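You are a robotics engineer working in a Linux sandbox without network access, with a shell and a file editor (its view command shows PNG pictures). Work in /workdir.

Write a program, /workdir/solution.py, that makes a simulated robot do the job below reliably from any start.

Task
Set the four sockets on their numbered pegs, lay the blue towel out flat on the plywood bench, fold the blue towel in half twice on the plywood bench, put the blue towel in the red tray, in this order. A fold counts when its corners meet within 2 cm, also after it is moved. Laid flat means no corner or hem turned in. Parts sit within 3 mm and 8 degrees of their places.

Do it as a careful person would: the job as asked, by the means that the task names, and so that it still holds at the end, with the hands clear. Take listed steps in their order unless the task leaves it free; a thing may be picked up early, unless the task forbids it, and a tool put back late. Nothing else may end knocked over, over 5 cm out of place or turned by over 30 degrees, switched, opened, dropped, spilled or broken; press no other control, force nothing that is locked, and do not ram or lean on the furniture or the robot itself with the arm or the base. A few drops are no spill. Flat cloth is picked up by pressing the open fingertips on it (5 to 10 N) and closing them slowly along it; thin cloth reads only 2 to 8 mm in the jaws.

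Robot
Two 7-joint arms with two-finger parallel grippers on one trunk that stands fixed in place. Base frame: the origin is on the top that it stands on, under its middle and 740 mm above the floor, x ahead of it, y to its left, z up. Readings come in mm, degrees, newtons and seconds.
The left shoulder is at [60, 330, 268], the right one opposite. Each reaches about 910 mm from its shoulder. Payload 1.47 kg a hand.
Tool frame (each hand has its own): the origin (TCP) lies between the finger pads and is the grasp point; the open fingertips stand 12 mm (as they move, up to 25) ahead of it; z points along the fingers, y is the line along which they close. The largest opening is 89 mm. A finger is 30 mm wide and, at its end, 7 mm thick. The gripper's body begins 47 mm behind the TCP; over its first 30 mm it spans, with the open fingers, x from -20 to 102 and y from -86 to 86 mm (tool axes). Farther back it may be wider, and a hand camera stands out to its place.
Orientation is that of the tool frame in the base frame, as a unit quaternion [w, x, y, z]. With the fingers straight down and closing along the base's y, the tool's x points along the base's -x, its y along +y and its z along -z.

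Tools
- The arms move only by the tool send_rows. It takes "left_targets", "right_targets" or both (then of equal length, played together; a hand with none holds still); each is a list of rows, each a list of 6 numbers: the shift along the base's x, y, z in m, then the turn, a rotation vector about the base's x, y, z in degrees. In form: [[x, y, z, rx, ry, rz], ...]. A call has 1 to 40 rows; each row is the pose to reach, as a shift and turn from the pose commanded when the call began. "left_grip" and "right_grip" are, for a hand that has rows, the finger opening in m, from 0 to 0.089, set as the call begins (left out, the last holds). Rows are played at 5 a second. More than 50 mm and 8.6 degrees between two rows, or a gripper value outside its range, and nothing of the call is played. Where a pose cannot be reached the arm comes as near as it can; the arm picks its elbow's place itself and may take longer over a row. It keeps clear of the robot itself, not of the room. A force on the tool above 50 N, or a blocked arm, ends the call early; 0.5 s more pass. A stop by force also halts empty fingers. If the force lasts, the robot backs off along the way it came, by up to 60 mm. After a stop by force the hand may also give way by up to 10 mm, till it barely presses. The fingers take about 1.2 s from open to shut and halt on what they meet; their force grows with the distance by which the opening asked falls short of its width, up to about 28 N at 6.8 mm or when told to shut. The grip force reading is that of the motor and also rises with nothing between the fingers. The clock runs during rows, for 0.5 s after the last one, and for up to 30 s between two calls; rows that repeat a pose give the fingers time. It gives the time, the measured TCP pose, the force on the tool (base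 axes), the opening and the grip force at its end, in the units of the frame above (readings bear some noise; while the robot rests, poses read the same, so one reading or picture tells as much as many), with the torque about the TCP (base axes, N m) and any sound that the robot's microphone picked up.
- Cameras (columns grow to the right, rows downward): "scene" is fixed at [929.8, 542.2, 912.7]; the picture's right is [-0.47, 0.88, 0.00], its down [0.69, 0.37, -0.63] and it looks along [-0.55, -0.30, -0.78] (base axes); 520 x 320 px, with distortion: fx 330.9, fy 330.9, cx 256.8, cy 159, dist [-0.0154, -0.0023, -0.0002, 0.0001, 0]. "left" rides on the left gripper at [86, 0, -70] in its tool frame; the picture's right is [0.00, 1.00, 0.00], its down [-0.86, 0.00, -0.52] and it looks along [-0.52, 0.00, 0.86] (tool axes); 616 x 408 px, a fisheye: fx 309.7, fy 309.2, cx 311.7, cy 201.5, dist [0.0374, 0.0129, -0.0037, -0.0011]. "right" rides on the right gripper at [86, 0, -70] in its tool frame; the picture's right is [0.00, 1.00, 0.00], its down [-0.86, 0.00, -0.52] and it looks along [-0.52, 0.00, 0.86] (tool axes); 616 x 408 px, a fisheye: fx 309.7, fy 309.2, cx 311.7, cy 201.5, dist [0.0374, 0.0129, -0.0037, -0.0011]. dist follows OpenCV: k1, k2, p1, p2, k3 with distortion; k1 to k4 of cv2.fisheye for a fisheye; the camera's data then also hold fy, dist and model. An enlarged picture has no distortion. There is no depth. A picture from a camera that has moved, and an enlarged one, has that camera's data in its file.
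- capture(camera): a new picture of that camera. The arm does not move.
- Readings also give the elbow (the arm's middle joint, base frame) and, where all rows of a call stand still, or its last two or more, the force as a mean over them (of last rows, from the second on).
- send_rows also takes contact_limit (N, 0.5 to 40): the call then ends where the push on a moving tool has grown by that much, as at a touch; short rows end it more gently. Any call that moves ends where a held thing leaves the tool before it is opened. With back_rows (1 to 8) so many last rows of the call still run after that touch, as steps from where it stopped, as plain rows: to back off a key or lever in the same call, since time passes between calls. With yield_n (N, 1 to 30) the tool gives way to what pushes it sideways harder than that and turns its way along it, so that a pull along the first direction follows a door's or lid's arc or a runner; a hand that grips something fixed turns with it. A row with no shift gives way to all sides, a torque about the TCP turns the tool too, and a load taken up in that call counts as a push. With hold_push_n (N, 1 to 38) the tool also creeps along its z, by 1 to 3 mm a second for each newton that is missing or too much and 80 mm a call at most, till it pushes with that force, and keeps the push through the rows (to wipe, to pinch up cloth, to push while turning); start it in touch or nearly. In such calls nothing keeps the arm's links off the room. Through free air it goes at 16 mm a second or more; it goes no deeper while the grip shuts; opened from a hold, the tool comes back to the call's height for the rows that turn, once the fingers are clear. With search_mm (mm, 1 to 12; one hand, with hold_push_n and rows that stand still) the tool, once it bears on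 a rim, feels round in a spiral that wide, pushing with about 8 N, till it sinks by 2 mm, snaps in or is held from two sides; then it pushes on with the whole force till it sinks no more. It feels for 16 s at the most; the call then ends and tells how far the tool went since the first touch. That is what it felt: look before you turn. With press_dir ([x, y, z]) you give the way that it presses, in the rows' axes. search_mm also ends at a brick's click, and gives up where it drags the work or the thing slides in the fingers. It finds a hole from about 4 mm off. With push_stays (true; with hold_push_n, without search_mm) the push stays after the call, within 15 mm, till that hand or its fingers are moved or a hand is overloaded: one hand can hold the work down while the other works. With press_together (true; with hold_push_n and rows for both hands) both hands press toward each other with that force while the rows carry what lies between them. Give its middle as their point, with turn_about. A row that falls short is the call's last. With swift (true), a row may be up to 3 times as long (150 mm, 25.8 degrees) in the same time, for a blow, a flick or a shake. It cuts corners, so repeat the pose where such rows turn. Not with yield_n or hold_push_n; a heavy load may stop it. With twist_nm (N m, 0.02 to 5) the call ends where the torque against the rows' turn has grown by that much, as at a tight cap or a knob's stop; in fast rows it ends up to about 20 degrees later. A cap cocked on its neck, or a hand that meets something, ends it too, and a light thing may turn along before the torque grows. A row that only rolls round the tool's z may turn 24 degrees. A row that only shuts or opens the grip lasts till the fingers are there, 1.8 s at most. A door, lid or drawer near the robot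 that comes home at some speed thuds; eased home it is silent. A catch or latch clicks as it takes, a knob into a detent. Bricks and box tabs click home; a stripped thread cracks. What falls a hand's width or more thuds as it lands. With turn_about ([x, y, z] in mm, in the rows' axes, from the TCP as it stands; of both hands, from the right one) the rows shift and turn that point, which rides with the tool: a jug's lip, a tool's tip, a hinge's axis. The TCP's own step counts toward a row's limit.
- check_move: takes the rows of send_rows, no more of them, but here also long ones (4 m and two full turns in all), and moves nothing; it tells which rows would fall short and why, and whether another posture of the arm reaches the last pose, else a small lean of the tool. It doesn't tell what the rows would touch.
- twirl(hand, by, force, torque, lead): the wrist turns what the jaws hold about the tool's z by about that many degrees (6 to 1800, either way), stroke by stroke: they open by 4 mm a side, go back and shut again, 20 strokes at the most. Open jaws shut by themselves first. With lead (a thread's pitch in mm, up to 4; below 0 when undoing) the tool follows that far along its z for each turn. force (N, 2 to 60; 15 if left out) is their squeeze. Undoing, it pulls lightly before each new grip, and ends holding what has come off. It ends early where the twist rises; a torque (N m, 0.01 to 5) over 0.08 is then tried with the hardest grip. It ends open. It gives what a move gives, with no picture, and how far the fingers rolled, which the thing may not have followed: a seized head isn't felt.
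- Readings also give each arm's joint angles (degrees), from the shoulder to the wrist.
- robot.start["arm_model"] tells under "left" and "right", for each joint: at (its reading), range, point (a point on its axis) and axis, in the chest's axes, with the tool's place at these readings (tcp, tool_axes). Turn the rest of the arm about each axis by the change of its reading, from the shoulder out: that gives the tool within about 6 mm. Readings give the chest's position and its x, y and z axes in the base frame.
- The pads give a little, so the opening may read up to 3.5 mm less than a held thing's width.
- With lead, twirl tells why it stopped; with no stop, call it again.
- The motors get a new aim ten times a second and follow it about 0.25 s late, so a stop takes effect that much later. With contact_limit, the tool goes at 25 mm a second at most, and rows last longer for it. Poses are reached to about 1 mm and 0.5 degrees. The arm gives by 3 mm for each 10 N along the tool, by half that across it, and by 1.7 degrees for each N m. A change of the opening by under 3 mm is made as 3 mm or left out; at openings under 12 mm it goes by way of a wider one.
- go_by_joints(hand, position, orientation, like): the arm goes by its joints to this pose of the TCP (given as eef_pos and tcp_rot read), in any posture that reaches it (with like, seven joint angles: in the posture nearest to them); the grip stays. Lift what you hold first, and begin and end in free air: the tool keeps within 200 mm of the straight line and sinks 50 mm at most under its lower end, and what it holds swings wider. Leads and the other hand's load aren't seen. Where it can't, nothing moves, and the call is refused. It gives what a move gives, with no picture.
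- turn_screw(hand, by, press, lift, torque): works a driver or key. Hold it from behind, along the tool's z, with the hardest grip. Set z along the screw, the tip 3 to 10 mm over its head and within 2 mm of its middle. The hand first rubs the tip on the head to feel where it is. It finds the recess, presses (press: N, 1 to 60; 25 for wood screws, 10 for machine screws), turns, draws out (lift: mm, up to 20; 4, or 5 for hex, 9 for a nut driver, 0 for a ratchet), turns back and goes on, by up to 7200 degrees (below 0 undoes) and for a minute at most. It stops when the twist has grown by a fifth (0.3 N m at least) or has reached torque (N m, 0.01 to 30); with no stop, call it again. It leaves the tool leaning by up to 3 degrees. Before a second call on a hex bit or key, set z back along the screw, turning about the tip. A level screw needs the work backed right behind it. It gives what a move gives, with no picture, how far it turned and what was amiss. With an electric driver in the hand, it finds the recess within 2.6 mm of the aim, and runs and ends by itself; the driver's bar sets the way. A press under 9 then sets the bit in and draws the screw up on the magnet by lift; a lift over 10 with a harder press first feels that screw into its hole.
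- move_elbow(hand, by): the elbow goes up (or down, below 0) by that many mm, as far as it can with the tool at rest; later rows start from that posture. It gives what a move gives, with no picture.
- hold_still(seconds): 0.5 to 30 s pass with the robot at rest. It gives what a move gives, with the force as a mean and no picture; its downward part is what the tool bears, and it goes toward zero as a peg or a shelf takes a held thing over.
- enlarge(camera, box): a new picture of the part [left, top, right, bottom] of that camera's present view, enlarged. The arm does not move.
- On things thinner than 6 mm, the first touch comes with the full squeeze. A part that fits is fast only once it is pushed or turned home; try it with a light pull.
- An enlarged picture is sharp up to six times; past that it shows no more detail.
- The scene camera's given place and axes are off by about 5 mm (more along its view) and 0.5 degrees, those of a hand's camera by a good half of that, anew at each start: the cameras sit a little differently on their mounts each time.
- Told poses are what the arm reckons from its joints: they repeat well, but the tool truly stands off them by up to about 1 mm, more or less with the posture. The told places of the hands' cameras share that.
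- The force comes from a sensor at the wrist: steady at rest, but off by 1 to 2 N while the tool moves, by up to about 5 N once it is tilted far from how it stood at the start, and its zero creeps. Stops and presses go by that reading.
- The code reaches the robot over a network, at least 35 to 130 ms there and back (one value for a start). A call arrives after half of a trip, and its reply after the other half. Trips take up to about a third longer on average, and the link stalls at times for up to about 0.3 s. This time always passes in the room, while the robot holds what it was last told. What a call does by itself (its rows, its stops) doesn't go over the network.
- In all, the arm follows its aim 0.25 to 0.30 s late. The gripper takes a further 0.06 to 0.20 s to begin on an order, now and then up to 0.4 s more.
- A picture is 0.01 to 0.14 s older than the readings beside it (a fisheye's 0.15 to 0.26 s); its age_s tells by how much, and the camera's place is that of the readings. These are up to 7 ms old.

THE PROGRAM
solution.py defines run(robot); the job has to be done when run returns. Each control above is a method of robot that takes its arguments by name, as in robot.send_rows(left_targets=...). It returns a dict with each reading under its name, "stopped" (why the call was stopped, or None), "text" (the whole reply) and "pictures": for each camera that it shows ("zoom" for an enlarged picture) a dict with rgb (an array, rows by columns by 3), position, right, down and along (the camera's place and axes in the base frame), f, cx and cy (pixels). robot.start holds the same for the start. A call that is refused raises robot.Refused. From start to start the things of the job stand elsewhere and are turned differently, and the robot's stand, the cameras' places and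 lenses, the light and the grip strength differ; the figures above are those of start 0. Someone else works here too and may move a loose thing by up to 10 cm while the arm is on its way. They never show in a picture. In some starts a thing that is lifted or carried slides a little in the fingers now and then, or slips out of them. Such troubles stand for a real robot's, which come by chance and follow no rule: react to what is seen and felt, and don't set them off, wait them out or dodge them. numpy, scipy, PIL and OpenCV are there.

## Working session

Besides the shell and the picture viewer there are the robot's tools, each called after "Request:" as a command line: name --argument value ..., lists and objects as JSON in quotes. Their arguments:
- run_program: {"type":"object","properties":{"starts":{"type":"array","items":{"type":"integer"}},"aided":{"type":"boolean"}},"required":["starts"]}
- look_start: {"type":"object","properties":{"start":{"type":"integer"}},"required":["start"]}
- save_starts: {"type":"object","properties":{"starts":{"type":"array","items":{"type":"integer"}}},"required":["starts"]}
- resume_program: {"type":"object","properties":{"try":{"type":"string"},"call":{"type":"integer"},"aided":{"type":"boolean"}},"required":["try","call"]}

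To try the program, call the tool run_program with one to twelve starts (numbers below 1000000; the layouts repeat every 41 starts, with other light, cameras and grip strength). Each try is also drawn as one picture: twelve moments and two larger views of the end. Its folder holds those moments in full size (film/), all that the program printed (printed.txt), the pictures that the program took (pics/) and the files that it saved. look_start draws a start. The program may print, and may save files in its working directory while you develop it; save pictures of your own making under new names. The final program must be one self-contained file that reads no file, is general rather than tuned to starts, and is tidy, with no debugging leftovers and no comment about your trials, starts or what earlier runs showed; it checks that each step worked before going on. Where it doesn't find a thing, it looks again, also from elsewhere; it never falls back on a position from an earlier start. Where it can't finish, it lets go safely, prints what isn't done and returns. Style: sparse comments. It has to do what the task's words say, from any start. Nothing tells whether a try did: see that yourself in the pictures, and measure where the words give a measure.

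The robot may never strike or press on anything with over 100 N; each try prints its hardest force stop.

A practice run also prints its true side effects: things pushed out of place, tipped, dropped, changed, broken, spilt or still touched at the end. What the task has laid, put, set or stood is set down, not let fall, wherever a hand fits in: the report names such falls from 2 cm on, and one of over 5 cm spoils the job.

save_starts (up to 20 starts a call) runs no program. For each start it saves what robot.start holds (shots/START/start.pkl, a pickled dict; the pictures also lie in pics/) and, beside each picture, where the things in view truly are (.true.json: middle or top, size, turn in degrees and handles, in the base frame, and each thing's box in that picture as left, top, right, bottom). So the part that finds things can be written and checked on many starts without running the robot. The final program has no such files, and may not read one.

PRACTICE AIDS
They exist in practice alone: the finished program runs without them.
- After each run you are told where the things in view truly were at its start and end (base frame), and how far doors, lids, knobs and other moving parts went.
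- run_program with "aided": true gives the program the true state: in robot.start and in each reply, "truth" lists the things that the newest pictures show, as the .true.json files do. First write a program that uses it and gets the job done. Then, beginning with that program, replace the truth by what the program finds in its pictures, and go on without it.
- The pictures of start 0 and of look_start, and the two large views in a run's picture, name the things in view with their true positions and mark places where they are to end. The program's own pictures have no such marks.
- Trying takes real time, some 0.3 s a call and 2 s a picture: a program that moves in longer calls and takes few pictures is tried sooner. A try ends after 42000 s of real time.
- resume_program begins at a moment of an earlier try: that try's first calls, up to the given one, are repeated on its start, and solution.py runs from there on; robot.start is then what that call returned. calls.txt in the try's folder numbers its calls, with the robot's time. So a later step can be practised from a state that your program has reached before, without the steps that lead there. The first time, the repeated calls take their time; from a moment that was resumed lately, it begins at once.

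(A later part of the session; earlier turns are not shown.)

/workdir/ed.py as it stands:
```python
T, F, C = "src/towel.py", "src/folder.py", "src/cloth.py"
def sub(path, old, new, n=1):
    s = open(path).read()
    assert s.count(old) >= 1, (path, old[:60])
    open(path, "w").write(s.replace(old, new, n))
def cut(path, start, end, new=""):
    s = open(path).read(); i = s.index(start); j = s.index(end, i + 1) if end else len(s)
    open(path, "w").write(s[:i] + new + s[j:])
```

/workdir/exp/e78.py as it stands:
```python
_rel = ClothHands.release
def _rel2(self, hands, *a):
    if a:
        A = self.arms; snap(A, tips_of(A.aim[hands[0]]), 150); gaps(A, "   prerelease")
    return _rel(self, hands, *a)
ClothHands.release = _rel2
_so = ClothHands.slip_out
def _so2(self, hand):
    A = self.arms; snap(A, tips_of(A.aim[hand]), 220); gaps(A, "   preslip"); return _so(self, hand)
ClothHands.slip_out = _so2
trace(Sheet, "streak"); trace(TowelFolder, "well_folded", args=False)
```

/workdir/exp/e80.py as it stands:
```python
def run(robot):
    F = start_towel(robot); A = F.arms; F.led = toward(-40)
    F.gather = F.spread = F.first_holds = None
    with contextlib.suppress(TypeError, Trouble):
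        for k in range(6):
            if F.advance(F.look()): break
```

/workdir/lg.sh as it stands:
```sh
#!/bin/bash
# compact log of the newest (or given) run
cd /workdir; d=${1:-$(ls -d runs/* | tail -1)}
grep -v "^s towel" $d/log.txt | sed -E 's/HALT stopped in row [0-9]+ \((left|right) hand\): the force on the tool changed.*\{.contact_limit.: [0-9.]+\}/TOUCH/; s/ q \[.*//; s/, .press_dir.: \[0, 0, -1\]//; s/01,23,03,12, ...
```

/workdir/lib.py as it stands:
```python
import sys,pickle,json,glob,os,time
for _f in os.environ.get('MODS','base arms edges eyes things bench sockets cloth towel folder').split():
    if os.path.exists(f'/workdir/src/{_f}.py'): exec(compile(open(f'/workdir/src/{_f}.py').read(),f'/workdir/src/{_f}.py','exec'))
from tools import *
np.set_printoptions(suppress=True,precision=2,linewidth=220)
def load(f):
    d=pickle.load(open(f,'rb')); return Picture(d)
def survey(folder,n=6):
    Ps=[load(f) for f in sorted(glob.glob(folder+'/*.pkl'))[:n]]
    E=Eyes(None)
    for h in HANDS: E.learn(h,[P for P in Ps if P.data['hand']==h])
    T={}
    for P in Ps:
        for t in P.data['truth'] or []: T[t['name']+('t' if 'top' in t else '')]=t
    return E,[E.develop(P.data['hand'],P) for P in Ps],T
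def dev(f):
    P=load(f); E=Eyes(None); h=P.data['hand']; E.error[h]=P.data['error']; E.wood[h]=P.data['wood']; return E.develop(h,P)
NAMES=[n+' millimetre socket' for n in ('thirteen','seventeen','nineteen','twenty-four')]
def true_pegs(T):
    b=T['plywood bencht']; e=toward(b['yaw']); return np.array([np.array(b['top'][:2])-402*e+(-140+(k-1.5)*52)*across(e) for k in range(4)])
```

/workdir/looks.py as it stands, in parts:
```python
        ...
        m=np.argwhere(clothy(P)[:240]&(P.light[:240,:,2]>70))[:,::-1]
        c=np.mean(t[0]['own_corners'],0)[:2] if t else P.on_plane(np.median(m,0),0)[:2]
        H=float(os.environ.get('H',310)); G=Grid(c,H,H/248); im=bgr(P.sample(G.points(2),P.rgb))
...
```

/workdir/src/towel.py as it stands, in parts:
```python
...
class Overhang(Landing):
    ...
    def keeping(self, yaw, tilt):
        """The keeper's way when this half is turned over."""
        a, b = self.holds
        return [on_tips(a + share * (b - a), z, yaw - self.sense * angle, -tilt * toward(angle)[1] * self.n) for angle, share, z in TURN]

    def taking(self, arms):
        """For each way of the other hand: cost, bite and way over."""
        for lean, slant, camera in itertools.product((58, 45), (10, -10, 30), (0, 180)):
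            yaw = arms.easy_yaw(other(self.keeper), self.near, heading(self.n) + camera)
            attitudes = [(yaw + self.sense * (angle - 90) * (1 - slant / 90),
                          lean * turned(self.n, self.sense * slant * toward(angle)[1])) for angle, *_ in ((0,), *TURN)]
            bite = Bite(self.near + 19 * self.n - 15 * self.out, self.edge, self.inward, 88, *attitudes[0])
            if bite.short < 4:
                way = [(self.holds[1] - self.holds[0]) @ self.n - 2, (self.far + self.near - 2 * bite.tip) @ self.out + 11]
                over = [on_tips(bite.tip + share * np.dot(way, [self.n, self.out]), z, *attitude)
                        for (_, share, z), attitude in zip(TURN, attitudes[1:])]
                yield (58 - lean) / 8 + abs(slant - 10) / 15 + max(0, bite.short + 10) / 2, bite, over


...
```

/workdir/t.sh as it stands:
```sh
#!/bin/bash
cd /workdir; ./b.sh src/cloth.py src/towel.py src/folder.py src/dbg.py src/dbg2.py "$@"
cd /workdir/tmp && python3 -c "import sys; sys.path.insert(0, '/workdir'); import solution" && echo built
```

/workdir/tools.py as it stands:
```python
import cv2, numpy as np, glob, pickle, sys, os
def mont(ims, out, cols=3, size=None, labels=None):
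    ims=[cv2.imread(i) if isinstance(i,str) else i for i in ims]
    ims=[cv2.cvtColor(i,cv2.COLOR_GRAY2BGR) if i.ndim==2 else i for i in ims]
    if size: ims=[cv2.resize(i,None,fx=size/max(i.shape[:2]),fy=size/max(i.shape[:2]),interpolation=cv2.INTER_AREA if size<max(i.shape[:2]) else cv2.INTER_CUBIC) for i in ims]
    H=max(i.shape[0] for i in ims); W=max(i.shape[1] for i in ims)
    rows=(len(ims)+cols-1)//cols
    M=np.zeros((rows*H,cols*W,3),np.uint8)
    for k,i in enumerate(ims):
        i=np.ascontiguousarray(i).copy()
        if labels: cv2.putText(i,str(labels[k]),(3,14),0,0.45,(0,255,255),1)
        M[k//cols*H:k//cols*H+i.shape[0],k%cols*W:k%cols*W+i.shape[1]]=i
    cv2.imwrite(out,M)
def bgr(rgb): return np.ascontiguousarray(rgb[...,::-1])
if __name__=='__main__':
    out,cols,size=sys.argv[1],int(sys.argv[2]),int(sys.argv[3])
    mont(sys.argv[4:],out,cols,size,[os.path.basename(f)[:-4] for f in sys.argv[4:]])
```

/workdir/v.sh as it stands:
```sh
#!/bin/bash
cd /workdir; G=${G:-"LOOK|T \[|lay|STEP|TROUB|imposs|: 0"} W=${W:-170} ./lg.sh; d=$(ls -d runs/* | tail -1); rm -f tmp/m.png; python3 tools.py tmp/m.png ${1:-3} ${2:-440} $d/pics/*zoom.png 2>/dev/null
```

```bash
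cd /workdir && cp tmp/m.png tmp/a.png; H=170 K=1 python3 looks.py 3 124_46:13,14; grep -A60 "STEP fold" runs/124*/log.txt | cut -c1-220
```

```text
[398.6 #10] STEP fold
    {'left': 36.0}  l t 403.1 [292.5 108.7 230.1] [94. -4.  2.] F [ 0.5  0.7 -0.1] w 35.5 0.0 q [-45 -73  57 134  52 103  86] ez 382.9
    {'right': 36.0}  r t 410.6 [ 423.8 -155.4  196.7] [103.   0.   0.] F [-0.4 -0.4  0.3] w 35.9 0.1 q [ 50 -11 -23 133  -5  57 -73] ez 565.0
    {'left': 36.0}  l t 417.7 [271.7 119.5  42.1] [143. -10.   7.] F [ 0.6  0.9 -0.1] w 35.5 0.1 q [-44 -69  88 147  68  82 137] ez 375.9
   HALT stopped in row 2 (left hand): the force on the tool changed by as much as was asked; the commanded pose now lies on the row's line, as far along as th  {'contact_limit': 4} l t 419.3 [272.2 119.5  28.1] [144. -10
    {'right': 36.0}  r t 420.1 [477.7 -36.1  40.5] [143.   0.   0.] F [-0.7 -0.4  0.2] w 35.9 0.2 q [  52   25  -18  119   12   38 -116] ez 512.0
   HALT stopped in row 2 (right hand): the force on the tool changed by as much as was asked; the commanded pose now lies on the row's line, as far along as t  {'contact_limit': 4} r t 421.7 [477.4 -35.8  26.3] [143.   0
    {'left': 36.0, 'right': 36.0} {'hold_push_n': 7, 'press_dir': [0, 0, -1]} l t 422.9 [272.6 119.3  27.9] [144. -10.   7.] F [-1.7  1.6  8.1] w 35.9 0.5 q [-44 -66  91 147  69  78 137] ez 384.0
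    {'left': 36.0, 'right': 36.0} {'hold_push_n': 7, 'press_dir': [0, 0, -1]} r t 422.9 [478.3 -35.2  26.1] [143.   0.   0.] F [-1.9 -1.6  8. ] w 36.5 0.4 q [  51   27  -16  119   13   36 -117] ez 506.1
    {'left': 6, 'right': 6} {'hold_push_n': 7, 'press_dir': [0, 0, -1]} l t 425.1 [273.3 119.   28. ] [144. -10.   7.] F [0.8 0.4 6.4] w 3.6 7.5 q [-45 -66  91 147  69  78 137] ez 384.0
    {'left': 6, 'right': 6} {'hold_push_n': 7, 'press_dir': [0, 0, -1]} r t 425.1 [479.1 -35.2  26.1] [143.   0.   0.] F [ 0.1 -0.7  6.2] w 3.6 2.2 q [  51   27  -16  119   13   36 -117] ez 506.1
    {'left': 0, 'right': 0}  l t 426.0 [272.7 119.1  28.2] [144. -10.   7.] F [1.1 1.  3.1] w 2.9 6.8 q [-44 -66  91 147  69  78 137] ez 384.9
    {'left': 0, 'right': 0}  r t 426.0 [478.7 -35.5  26.2] [143.   0.   0.] F [0.2 0.1 3.3] w 3.2 2.3 q [  51   27  -16  119   13   36 -117] ez 506.1
[426.0 #12 cpu0.5] take  -> {left: ([275.3 115.5  26.5 143.3  -9.6   7.2], Spot), right: ([480.5 -38.   24.  143.3  -0.    0. ], Spot)}
     {'contact_limit': 2.2} l t 430.0 [267.5 122.2 268.8] [144.   0.   0.] F [0.  0.4 0.2] w 2.9 6.1 q [-31 -67  47 138  43  98 142] ez 414.9
     {'contact_limit': 2.2} r t 430.0 [478.1 -36.3 268.4] [143.   0.   0.] F [-0.3 -0.4  0.1] w 3.2 2.3 q [  52    7  -18  102    2   71 -110] ez 553.0
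[430.0 #12 cpu0.0] hoist  -> None
s towel [[253, 122, 30], [260, 126, 34], [498, -42, 30], [491, -48, 30]] 0.05 258.0
   HANG T [[253, 122, 30], [260, 126, 34], [498, -42, 30], [491, -48, 30]] 0.05 258.0 01,23,03,12,02,13: [9, 9, 292, 291, 295, 289]
[441.5 #12 cpu0.8] lay  -> Over(left skew 20 edge [526. -43.] near [557. -74.] far [ 292. -198.])
s towel [[549, -63, -30], [542, -73, -23], [284, -203, 1], [292, -201, 1]] 0.5 17.0
   prerelease T [[549, -63, -30], [542, -73, -23], [284, -203, 1], [292, -201, 1]] 0.5 17.0 01,23,03,12,02,13: [14, 8, 293, 290, 301, 282]
    {'right': 30}  r t 443.0 [216.   -1.3  28.6] [25.  0.  0.] F [ 0.  -0.4  0.5] w 30.0 0.1 q [ 46   5  18 151  -4  24  42] ez 556.0
   pairs planned [557.  -74.4] [ 292.4 -197.8]
    {'right': 89.0}  r t 447.4 [ 487.1 -143.1  256.4] [105.  -4.  15.] F [ 0.6 -0.7  0.3] w 88.3 0.0 q [ 47  -2 -30 116  16  67 -95] ez 563.1
[448.5 #13 cpu0] peek
   PEEK T [[548, -63, -30], [542, -73, -24], [284, -203, 1], [292, -201, 1]] 0.5 17.0 01,23,03,12,02,13: [13, 8, 292, 290, 300, 282]
s towel [[548, -63, -30], [542, -73, -24], [284, -203, 1], [292, -201, 1]] 0.5 17.0
   find_pairs T [[548, -63, -30], [542, -73, -24], [284, -203, 1], [292, -201, 1]] 0.5 17.0 01,23,03,12,02,13: [13, 8, 292, 290, 300, 282]
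   pairs found [556.6 -74.7] [ 286.1 -201.2]
   REL once near [[-3.0, 14.0], [-13.0, 8.0]] far [[-3.0, -1.0], [5.0, -2.0]]
    {'right': 88}  r t 453.4 [ 514.5 -120.2  175.7] [-32. -15.  36.] F [ 0.9 -0.8 -0.2] w 88.3 0.0 q [ 43  19 -38 110  50  77  15] ez 531.2
     {'contact_limit': 6} r t 464.2 [520.8 -56.5  44. ] [-145.  -25.   53.] F [ 1.2 -1.1  0. ] w 88.3 0.0 q [ 38  48 -35 100  77  90 112] ez 432.1
    {'right': np.int64(66)}  r t 465.6 [527.4 -66.1  38.8] [-145.  -25.   53.] F [ 1.5 -1.1  0.1] w 65.5 0.2 q [ 36  49 -34  98  77  91 111] ez 425.9
    {'right': np.int64(44)}  r t 466.9 [533.1 -73.7  31.7] [-145.  -25.   53.] F [ 1.6 -1.   0. ] w 43.5 0.1 q [ 35  51 -34  96  77  92 111] ez 418.9
    {'right': np.int64(22)}  r t 468.3 [537.8 -79.2  23.7] [-145.  -25.   53.] F [ 1.4 -1.3 -0.1] w 21.7 0.1 q [ 34  53 -34  95  77  92 111] ez 411.1
    {'right': np.int64(0)}  r t 469.7 [542.4 -84.   14.5] [-145.  -25.   53.] F [ 1.  -0.9  0.3] w 2.9 20.0 q [ 32  54 -33  93  77  92 110] ez 403.0
s towel [[555, -70, 13], [546, -77, 13], [287, -204, 1], [295, -202, 1]] 0.5 17.0
   bite T [[555, -70, 13], [546, -77, 13], [287, -204, 1], [295, -202, 1]] 0.5 17.0 01,23,03,12,02,13: [11, 8, 292, 289, 300, 281]
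s towel [[289, -194, 22], [306, -191, 21], [282, -208, 2], [290, -206, 1]] 0.27 26.0
   preslip T [[289, -194, 22], [306, -191, 21], [282, -208, 2], [290, -206, 1]] 0.27 26.0 01,23,03,12,02,13: [17, 8, 24, 35, 25, 30]
   REL (out,n) nearUp nearLow farLow farUp [[0, 6], [17, 1], [-12, -3], [-4, -5]] MAX 35
    {'right': 12}  r t 478.0 [ 308.8 -191.2   34.7] [ 15. -25.  53.] F [ 1.5 -0.9 -0.2] w 11.6 0.1 q [ 29  20 -34 146  60  76 -70] ez 527.9
    {'left': 30}  l t 482.4 [216.4  -0.3  32.9] [-155.    0.   -0.] F [0.  0.5 0.6] w 30.0 0.1 q [-88  -5 153 151   5  25 -94] ez 556.0
s towel [[293, -198, 6], [300, -196, 4], [280, -208, 1], [288, -206, 1]] 0.27 24.0
   turn_over T [[293, -198, 6], [300, -196, 4], [280, -208, 1], [288, -206, 1]] 0.27 24.0 01,23,03,12,02,13: [8, 8, 11, 24, 17, 16]
   REL (out,n) nearUp nearLow farLow farUp [[4, 2], [11, 1], [-12, -1], [-4, -3]] MAX 24
[489.8 #13 cpu0.0] unwind (left, [200. 620. 300.  60.   0.   0.], (-64, -32, 0, 134, 0, 78, 0)) -> None
    {'right': 89.0}  r t 492.3 [ 257.6 -104.2  265.8] [30. 14.  8.] F [ 0.2 -0.2  0.4] w 88.7 0.0 q [ 28 -53  20 154  14  61   7] ez 484.1
[493.4 #14] LOOK Sheet(area 26.5 box 236x156 hid 0 ([ 282. -204.] a92 f5) ([ 419. -145.] a86 f3) ([315.  64.] a87 f4) ([188.  -5.] a92 f6)) misfit [140, 58, 6] faults [17.3 17.3 16.1 16.1]
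 T [[293, -198, 6], [300, -196, 4], [280, -208, 1], [288, -206, 1]] 0.27 24.0 01,23,03,12,02,13: [8, 8, 11, 24, 17, 16]
   REL (out,n) nearUp nearLow farLow farUp [[4, 2], [11, 1], [-12, -1], [-4, -3]] MAX 24
[493.4 #14 cpu0.0] streak ([ 281.3 -203.3]) -> 0.11
[493.4 #14 cpu0.0] well_folded  -> False
```

View /workdir/tmp/a.png

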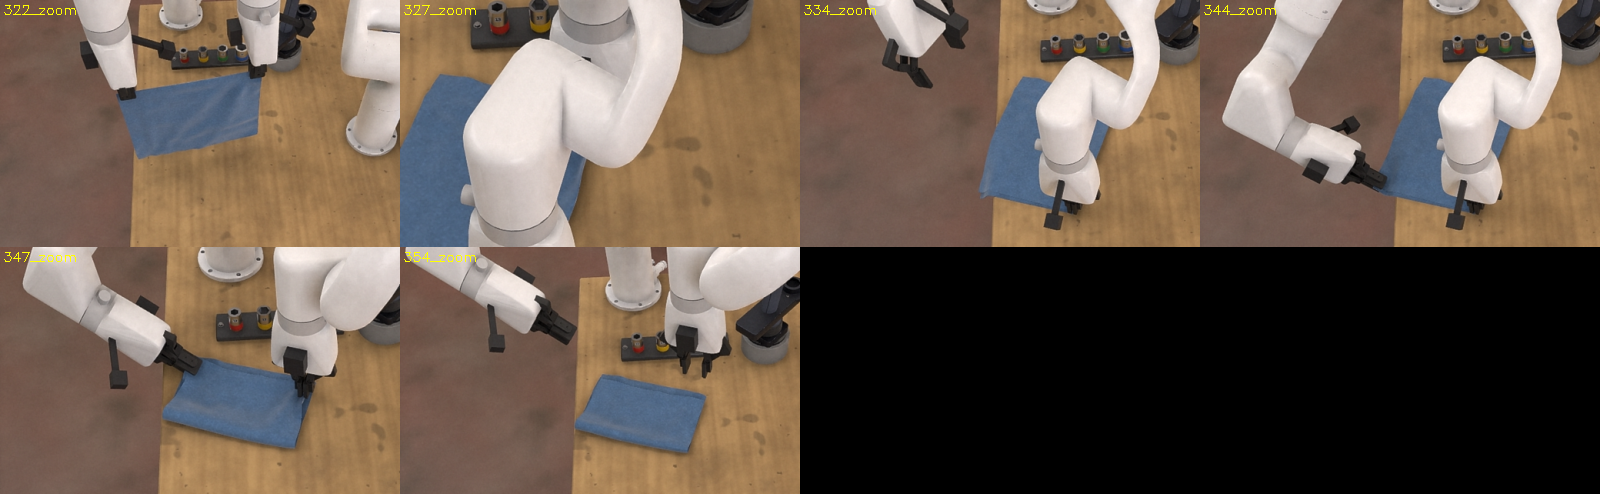

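View /workdir/tmp/m.png

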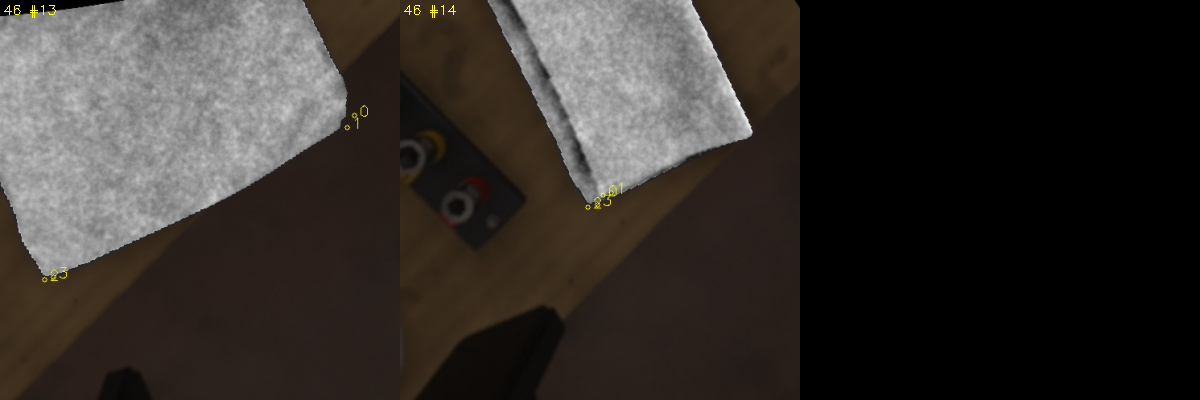

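```bash
cd /workdir && sed -i "s/c=np.mean(t\[0\]\['own_corners'\],0)\[:2\] if t/c=np.array(t[0]['centre'])[:2] if t/" looks.py && H=150 K=1 python3 looks.py 5 124_46:14 123_45:63 123_46:44 123_55:57 123_64:52 123_9:86 123_80:61 119_0:44 119_13:56 119_17:54 119_20:41 119_21:70 119_26:49 119_3:60 119_6:53 123_45:67 123_46:48 123_64:56 119_20:45 119_6:57
```

```text
(no output)
```

View /workdir/tmp/m.png

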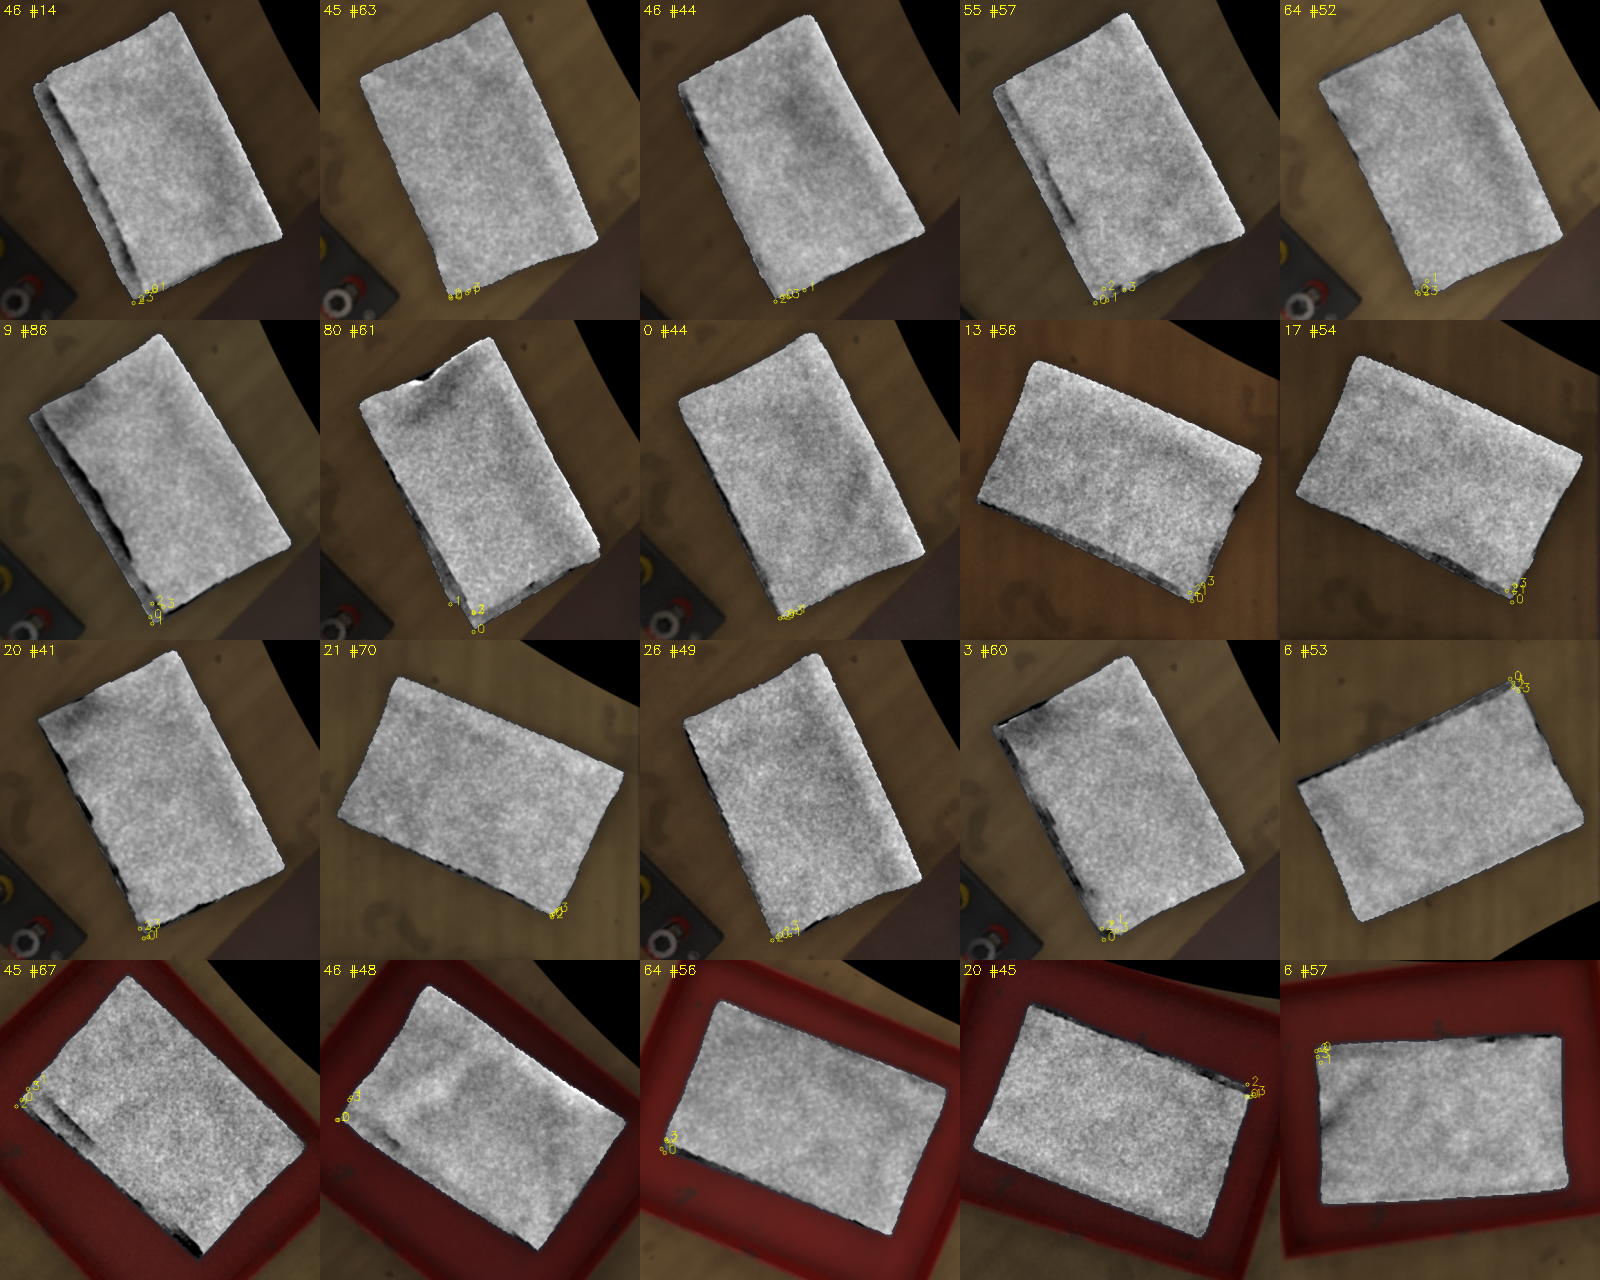

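```bash
cd /workdir && python3 - <<'E'
from ed import *
sub(T,"@ self.out + 11]","@ self.out]")
sub(T,"        a, b = self.holds\n","        a, b = self.holds[0], self.holds[1] - 5 * self.out\n")
E
./t.sh exp/e30.py exp/e63.py exp/e78.py exp/e80.py
```

```text
built
```

Request:
resume_program --try "123_start46" --call 216 --aided true

```text
start 46: the program ran to its end; ended at 560 s after 129 calls; force stops 0; side effects: none; picture: runs/125_start46/film.png
truly, at the start (base frame, mm): thirteen millimetre socket middle [234.0, 83.0, 19.0], turned -156.0 degrees; seventeen millimetre socket middle [320.0, -147.0, 19.0], turned -44.0 degrees; nineteen millimetre socket middle [256.0, -164.0, 19.0], turned 147.0 degrees; twenty-four millimetre socket middle [294.0, -60.0, 19.0], turned 43.0 degrees; blue towel middle [423.0, 107.0, 16.0], its own corners [[388.0, 64.0, 1.0], [523.0, 133.0, 1.0], [485.0, 177.0, 15.0], [301.0, 42.0, 1.0]], 26% lying open; plywood bench top [318.0, 247.0, 0.0], turned 45.0 degrees; red tray top [637.0, 469.0, 4.0], turned 52.0 degrees; red tray middle [637.0, 469.0, 15.0], turned 52.0 degrees
truly, at the end (base frame, mm): thirteen millimetre socket middle [188.0, -190.0, 31.0], turned -134.0 degrees; seventeen millimetre socket middle [152.0, -154.0, 31.0], turned -45.0 degrees; nineteen millimetre socket middle [115.0, -117.0, 31.0], turned -134.0 degrees; twenty-four millimetre socket middle [78.0, -80.0, 31.0], turned 43.0 degrees; blue towel middle [647.0, 489.0, 9.0], its own corners [[521.0, 484.0, 5.0], [520.0, 493.0, 7.0], [513.0, 490.0, 10.0], [520.0, 502.0, 10.0]], 26% lying open; plywood bench top [318.0, 247.0, 0.0], turned 45.0 degrees; red tray top [637.0, 469.0, 4.0], turned 52.0 degrees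; red tray middle [637.0, 469.0, 15.0], turned 52.0 degrees
```

```bash
cd /workdir; G="LOOK|T \[|lay|STEP|TROUB|imposs|REL|streak" W=210 ./v.sh 4 400
```

```text
[350.9 #3] LOOK Sheet(area 96.5 box 457x292 hid 0 ([ 360. -215.] a91 f4) ([631. 134.] a90 f4) ([400. 295.] a97 f5) ([131. -44.] a90 f4)) misfit [17, 84, 132] faults [0.8 0.8 0.4 0.6]
 T [[122, -45, 1], [397, 300, 4], [634, 137, 1], [358, -218, 0]] 0.97 7.0 [441, 450, 293, 288, 543, 519]
[350.9 #3] STEP smooth
[379.4 #4] LOOK Sheet(area 99.6 box 456x293 hid 0 ([ 363. -227.] a92 f6) ([628. 132.] a94 f5) ([400. 301.] a92 f5) ([132. -54.] a92 f3)) misfit [5, 85, 133] faults [0.4 0.4 0.5 0.5]
 T [[125, -54, 1], [396, 308, 4], [631, 134, 1], [360, -229, -4]] 1.0 6.0 [452, 453, 293, 292, 540, 538]
[379.4 #4] STEP fold
 HANG T [[259, 126, 29], [264, 131, 34], [498, -42, 30], [494, -46, 30]] 0.05 257.0 [9, 6, 291, 291, 292, 290]
[429.5 #6 cpu0.4] lay -> Over(left skew 20 edge [526. -43.] near [557. -74.] far [ 292. -198.])
 prerelease T [[548, -62, -30], [543, -71, -23], [286, -204, 2], [292, -201, 1]] 0.49 18.0 [12, 7, 293, 290, 300, 284]
 PEEK T [[547, -61, -31], [543, -70, -24], [286, -204, 2], [292, -201, 1]] 0.5 17.0 [12, 7, 293, 291, 299, 284]
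 find_pairs T [[547, -61, -31], [543, -70, -24], [286, -204, 2], [292, -201, 1]] 0.5 17.0 [12, 7, 293, 291, 299, 284]
 REL once near [[-10.0, 10.0], [-3.0, 16.0]] far [[4.0, -0.0], [-3.0, -1.0]]
 bite T [[554, -67, 11], [547, -75, 13], [289, -204, 2], [295, -202, 1]] 0.5 18.0 [11, 6, 292, 289, 298, 282]
 preslip T [[277, -197, 21], [294, -195, 20], [284, -210, 3], [289, -208, 0]] 0.26 23.0 [17, 6, 27, 25, 23, 24]
 REL (out,n) nearUp nearLow farLow farUp [[11, 2], [-5, 9], [0, -6], [-6, -5]] MAX 27
 turn_over T [[281, -200, 6], [288, -200, 4], [282, -210, 2], [287, -207, 1]] 0.27 26.0 [7, 6, 10, 12, 11, 8]
 REL (out,n) nearUp nearLow farLow farUp [[5, 2], [-1, 5], [1, -4], [-5, -4]] MAX 12
[481.4 #8] LOOK Sheet(area 25.5 box 231x151 hid 0 ([ 282. -206.] a94 f4) ([ 409. -140.] a87 f4) ([295. 57.] a89 f4) ([176. -15.] a91 f5)) misfit [140, 58, 4] faults [17.2 17.2 16.7 16.7]
 T [[281, -200, 6], [288, -200, 4], [282, -210, 2], [287, -207, 1]] 0.27 26.0 [7, 6, 10, 12, 11, 8]
 REL (out,n) nearUp nearLow farLow farUp [[5, 2], [-1, 5], [1, -4], [-5, -4]] MAX 12
[481.4 #8 cpu0.0] streak ([ 282.3 -205.6]) -> 0.05
[481.4 #8] STEP stow
 bite T [[609, 17, 24], [614, 19, 20], [611, 10, 26], [617, 16, 19]] 0.25 26.0 [7, 11, 9, 11, 8, 4]
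 REL (out,n) nearUp nearLow farLow farUp [[3, 1], [-1, 4], [3, -3], [-5, -2]] MAX 11
 preslip T [[531, 492, 44], [531, 501, 41], [524, 498, 49], [529, 505, 43]] 0.25 49.0 [9, 10, 13, 11, 10, 5]
 REL (out,n) nearUp nearLow farLow farUp [[-1, 3], [7, -1], [-5, 3], [-1, -5]] MAX 13
 carry T [[521, 484, 5], [520, 493, 7], [513, 490, 10], [520, 502, 10]] 0.26 30.0 [9, 14, 19, 8, 11, 9]
 REL (out,n) nearUp nearLow farLow farUp [[0, 2], [8, -2], [-8, 6], [-1, -6]] MAX 19
[559.8 #12] LOOK Sheet(area 26.2 box 233x154 hid 0 ([699. 367.] a93 f7) ([786. 484.] a88 f4) ([595. 610.] a89 f4) ([518. 493.] a90 f5)) misfit [139, 57, 7] faults [17.2 17.2 16.4 16.4]
 T [[521, 484, 5], [520, 493, 7], [513, 490, 10], [520, 502, 10]] 0.26 30.0 [9, 14, 19, 8, 11, 9]
 REL (out,n) nearUp nearLow farLow farUp [[0, 2], [8, -2], [-8, 6], [-1, -6]] MAX 19
[559.8 #12 cpu0.0] streak ([517.9 491.1]) -> 0.04
```

```bash
cd /workdir && grep -A75 "STEP fold" runs/123_start70/log.txt | grep -v "HALT\|hold_push\|LOW ELB" | cut -c1-200 | awk 'NR<14 || /imposs/==0 || c++<4' | head -60; grep -c imposs runs/123_start70/log.txt; grep -E "find_tail|TAIL|STEP|LOOK|: 0\}" runs/123_start70/log.txt | sed -n '/STEP fold/,$p' | cut -c1-130
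```

```text
[491.5 #51] STEP fold
   SPOTS [204.5 155.1] [425.2  50.2]
   SPOTS [425.2  50.2] [204.5 155.1]
   impossible {'left': '[425.2  50.2  24.  -25.4   0.   -0. ]', 'right': '[206.1 154.3  27.9 -25.4 -21.7  10.3]'} every row is in reach
   impossible {'left': '[425.2  50.2  24.  -25.4   0.   -0. ]', 'right': '[206.1 154.3  27.9 -25.4 -21.7  10.3]'} every row is in reach
   impossible {'left': '[425.2  50.2  24.  -25.4   0.   -0. ]', 'right': '[206.1 154.3  27.9 -25.4 -21.7  10.3]'} every row is in reach
    {'right': 36.0}  r t 501.3 [205.5 153.9 150.3] [-25. -22.  10.] F [0.  0.4 0.7] w 35.7 0.1 q [  9  22  60 118   6  49  88] ez 528.9
    {'left': 36.0}  l t 506.8 [426.5  50.5 149.6] [-25.   0.   0.] F [ 0.5  0.  -0.4] w 35.7 0.1 q [138 -37 -92 123 -42  63  43] ez 501.0
    {'left': 36.0}  l t 511.1 [432.9  52.2  39.4] [-25.   0.   0.] F [ 0.6  0.1 -0.6] w 35.7 0.1 q [ 151  -43 -112  126  -55   51   49] ez 468.0
    {'right': 36.0}  r t 514.1 [205.7 153.4  44.2] [-25. -22.  10.] F [-0.3  0.3  0.8] w 35.7 0.0 q [ 19  34  48 122  -2  35  88] ez 490.0
    {'left': 0, 'right': 0}  l t 520.6 [433.   52.1  27.3] [-26.   1.  -0.] F [ 1.1 -0.6  3.2] w 1.7 28.3 q [ 153  -44 -114  126  -57   50   50] ez 463.1
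    {'left': 0, 'right': 0}  r t 520.6 [205.3 154.9  29.8] [-25. -21.  10.] F [0.4 0.5 3.2] w 2.3 28.0 q [ 21  36  46 122  -2  33  88] ez 484.1
[520.6 #53 cpu0.6] take  -> {left: ([425.2  50.2  24.  -25.4   0.   -0. ], Spot), right: ([206.1 154.3  27.9 -25.4 -21.7  10.3], Spot)}
     {'contact_limit': 2.2} l t 525.1 [437.9  49.2 268.2] [-26.   0.   0.] F [ 0.5  0.3 -0.7] w 1.7 27.9 q [134 -33 -81 109 -33  79  36] ez 518.0
     {'contact_limit': 2.2} r t 525.1 [190.9 160.3 268.9] [-25.   0.   0.] F [-0.1  0.4  0.2] w 2.3 27.6 q [ 36   7  41 103  -5  71 104] ez 553.1
[525.1 #53 cpu0.0] tauten  -> 272.00
[525.1 #53 cpu0.1] hoist  -> None
s towel [[440, 51, 16], [432, 56, 18], [179, 185, 37], [194, 149, 40]] 0.07 257.0
   HANG T [[440, 51, 16], [432, 56, 18], [179, 185, 37], [194, 149, 40]] 0.07 257.0 01,23,03,12,02,13: [10, 39, 266, 285, 294, 256]
   impossible {'left': '[453.2 110.7  32.   23.8   0.    0. ]', 'right': '[209.4  -3.   32.   24.6   0.    0. ]'} row 2: joint 1 at its end (1 is at the shoulder); short by 8.0 mm and 
   impossible {'left': '[459.7 117.2  32.   23.8   0.    0. ]', 'right': '[216.    3.6  32.   24.6   0.    0. ]'} row 2: joint 1 at its end (1 is at the shoulder); short by 6.0 mm and 
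   impossible {'left': '[466.3 123.8  32.   23.8   0.    0. ]', 'right': '[222.5  10.1  32.   24.6   0.    0. ]'} row 2: joint 1 at its end (1 is at the shoulder); short by 5.0 mm and 
   impossible {'left': '[472.8 130.3  32.   23.8   0.    0. ]', 'right': '[229.   16.6  32.   24.6   0.    0. ]'} row 2: joint 1 at its end (1 is at the shoulder); short by 4.0 mm and 
[525.1 #53] TROUBLE in fold: there is no room for the towel
57
[491.5 #51] STEP fold
    {'left': 0, 'right': 0}  l t 520.6 [433.   52.1  27.3] [-26.   1.  -0.] F [ 1.1 -0.6  3.2] w 1.7 28.3 q [ 153  -44 -114  126  
    {'left': 0, 'right': 0}  r t 520.6 [205.3 154.9  29.8] [-25. -21.  10.] F [0.4 0.5 3.2] w 2.3 28.0 q [ 21  36  46 122  -2  33 
[558.1 #54] LOOK Sheet(area 17.8 box 216x151 hid 0 ([424. 239.] a94 f9) ([295.  45.] a81 f13)) misfit [204, 117, 65] faults [22.4 
    {'left': 0}  l t 567.4 [346.4 150.1  46. ] [-63.   0.   0.] F [0.5 0.6 1.5] w 6.7 17.7 q [-48 -19  86 154  37  33 -58] ez 546.
[567.4 #55] STEP gather
[567.4 #55] STEP catch
[577.5 #56 cpu0.1] find_tail  -> None
    TAIL [[286, -63, 565], [254, -29, 567]] hold z 668.0
[585.0 #57 cpu0.1] find_tail  -> None
    TAIL [[285, -62, 483], [254, -27, 486]] hold z 588.0
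[594.4 #58 cpu0.1] find_tail  -> None
    TAIL [[284, -62, 653], [252, -26, 656]] hold z 758.0
[603.5 #59 cpu0.1] find_tail  -> None
    TAIL [[282, -61, 752], [251, -25, 755]] hold z 858.0
[611.4 #60 cpu0.1] find_tail  -> None
    TAIL [[282, -59, 561], [252, -23, 564]] hold z 668.0
[618.9 #61 cpu0.1] find_tail  -> None
    TAIL [[282, -59, 480], [252, -23, 483]] hold z 588.0
[626.7 #62 cpu0.1] find_tail  -> None
    TAIL [[281, -58, 651], [251, -23, 653]] hold z 758.0
[635.7 #63 cpu0.1] find_tail  -> None
    TAIL [[279, -58, 750], [249, -22, 753]] hold z 858.0
[643.6 #64 cpu0.1] find_tail  -> None
    TAIL [[279, -56, 559], [250, -21, 562]] hold z 668.0
[664.1 #65] LOOK Sheet(area 17.0 box 177x168 hid 0 ([388.  69.] a71 f15) ([466. 197.] a107 f14) ([379. 280.] a136 f20) ([335. 284.
    {'right': 0}  r t 681.4 [378.6 182.7  43.4] [52.  0.  0.] F [-0.1  0.7  1.5] w 4.4 16.9 q [ 36  42  27  93 -23  50  20] ez 454
[681.4 #66] STEP gather
[681.4 #66] STEP catch
[692.0 #67 cpu0.1] find_tail  -> None
    TAIL [[371, 60, 525], [345, 31, 549]] hold z 668.0
[699.1 #68 cpu0.1] find_tail  -> None
    TAIL [[370, 56, 444], [345, 29, 468]] hold z 588.0
[707.2 #69 cpu0.1] find_tail  -> None
    TAIL [[370, 56, 613], [345, 29, 637]] hold z 758.0
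[715.1 #70 cpu0.1] find_tail  -> None
    TAIL [[370, 56, 713], [344, 29, 737]] hold z 858.0
[724.0 #71 cpu0.1] find_tail  -> None
    TAIL [[370, 55, 522], [344, 29, 547]] hold z 668.0
[731.6 #72 cpu0.1] find_tail  -> None
    TAIL [[370, 55, 443], [344, 29, 467]] hold z 588.0
[739.3 #73 cpu0.1] find_tail  -> None
    TAIL [[369, 55, 612], [344, 29, 637]] hold z 758.0
[746.6 #74 cpu0.1] find_tail  -> None
    TAIL [[369, 54, 713], [343, 28, 737]] hold z 858.0
[754.8 #75 cpu0.1] find_tail  -> None
    TAIL [[369, 53, 523], [343, 27, 547]] hold z 668.0
[766.1 #76] LOOK Sheet(area 32.5 box 258x226 hid 0 ([ 361. -101.] a112 f13) ([441. -15.] a118 f14) ([365. 159.] a115 f19) ([221. 1
    {'right': 0}  r t 775.5 [320.2  31.1  43.9] [6. 0. 0.] F [-0.8  0.8  1.6] w 3.6 27.6 q [ 14  18  40 133 -20  34  63] ez 533.8
[775.5 #77] STEP gather
[775.5 #77] STEP catch
[786.4 #78 cpu0.1] find_tail  -> None
    TAIL [[343, 124, 560], [369, -8, 566]] hold z 668.0
[793.4 #79 cpu0.1] find_tail  -> None
    TAIL [[342, 122, 478], [369, -9, 485]] hold z 588.0
[801.2 #80 cpu0.1] find_tail  -> None
    TAIL [[341, 122, 649], [368, -9, 656]] hold z 758.0
[808.8 #81 cpu0.1] find_tail  -> None
    TAIL [[341, 121, 748], [368, -10, 755]] hold z 858.0
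[818.1 #82 cpu0.1] find_tail  -> None
    TAIL [[340, 122, 558], [368, -11, 566]] hold z 668.0
[826.7 #83 cpu0.1] find_tail  -> None
    TAIL [[340, 121, 478], [368, -11, 485]] hold z 588.0
[835.2 #84 cpu0.1] find_tail  -> None
    TAIL [[340, 121, 647], [368, -12, 655]] hold z 758.0
[843.4 #85 cpu0.1] find_tail  -> None
    TAIL [[340, 122, 747], [367, -11, 755]] hold z 858.0
[851.2 #86 cpu0.1] find_tail  -> None
    TAIL [[339, 121, 558], [367, -12, 565]] hold z 668.0
[863.9 #87] LOOK Sheet(area 21.3 box 199x190 hid 0 ([262. -90.] a89 f6) ([400. -69.] a108 f12) ([410.  81.] a121 f15) ([321. 115.]
    {'right': 0}  r t 876.2 [331.3   4.5  43. ] [6. 0. 0.] F [-0.2  0.9  1.5] w 4.0 6.9 q [ -2  20  51 136 -27  34  64] ez 533.0
[876.2 #88] STEP gather
[876.2 #88] STEP catch
[893.0 #91 cpu0.3] find_tail  -> Tail([295.  31. 382.] d0.0 [170  -8  -8  45] c14)
    TAIL [[313, 38, 380], [317, 39, 418]] hold z 668.0
    {'left': 0}  l t 898.7 [300.3  29.9 400.2] [  20. -101.  -37.] F [0.4 0.2 0. ] w 1.7 27.5 q [-29  37  60 108  57 118  63] ez 4
[907.4 #91] STEP catch
[928.4 #94 cpu0.4] find_tail  -> Tail([329. -36. 368.] d0.1 [ 10 -40  -8  45] c18)
    TAIL [[337, -41, 376], [304, 65, 433]] hold z 858.0
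    {'right': 0}  r t 934.1 [328.1 -27.2 378. ] [ -20. -101.   37.] F [-0.9  0.1  1.1] w 2.1 28.0 q [-28  48  62 102  51 114  66] 
[954.7 #94] STEP take_peak
    {'left': 0}  l t 975.4 [448.1 398.6  25.1] [-75.   0.  -0.] F [1.6 0.3 3.7] w 0.0 19.5 q [-44  12  32 145 -13  26 -76] ez 546.
    {'left': 0}  l t 982.9 [446.5 397.3  25.5] [-75.  -1.  -0.] F [-0.8  0.4  4.4] w 2.3 27.6 q [-44  12  32 144 -13  27 -75] ez 5
[1000.5 #96] STEP unpinch
```

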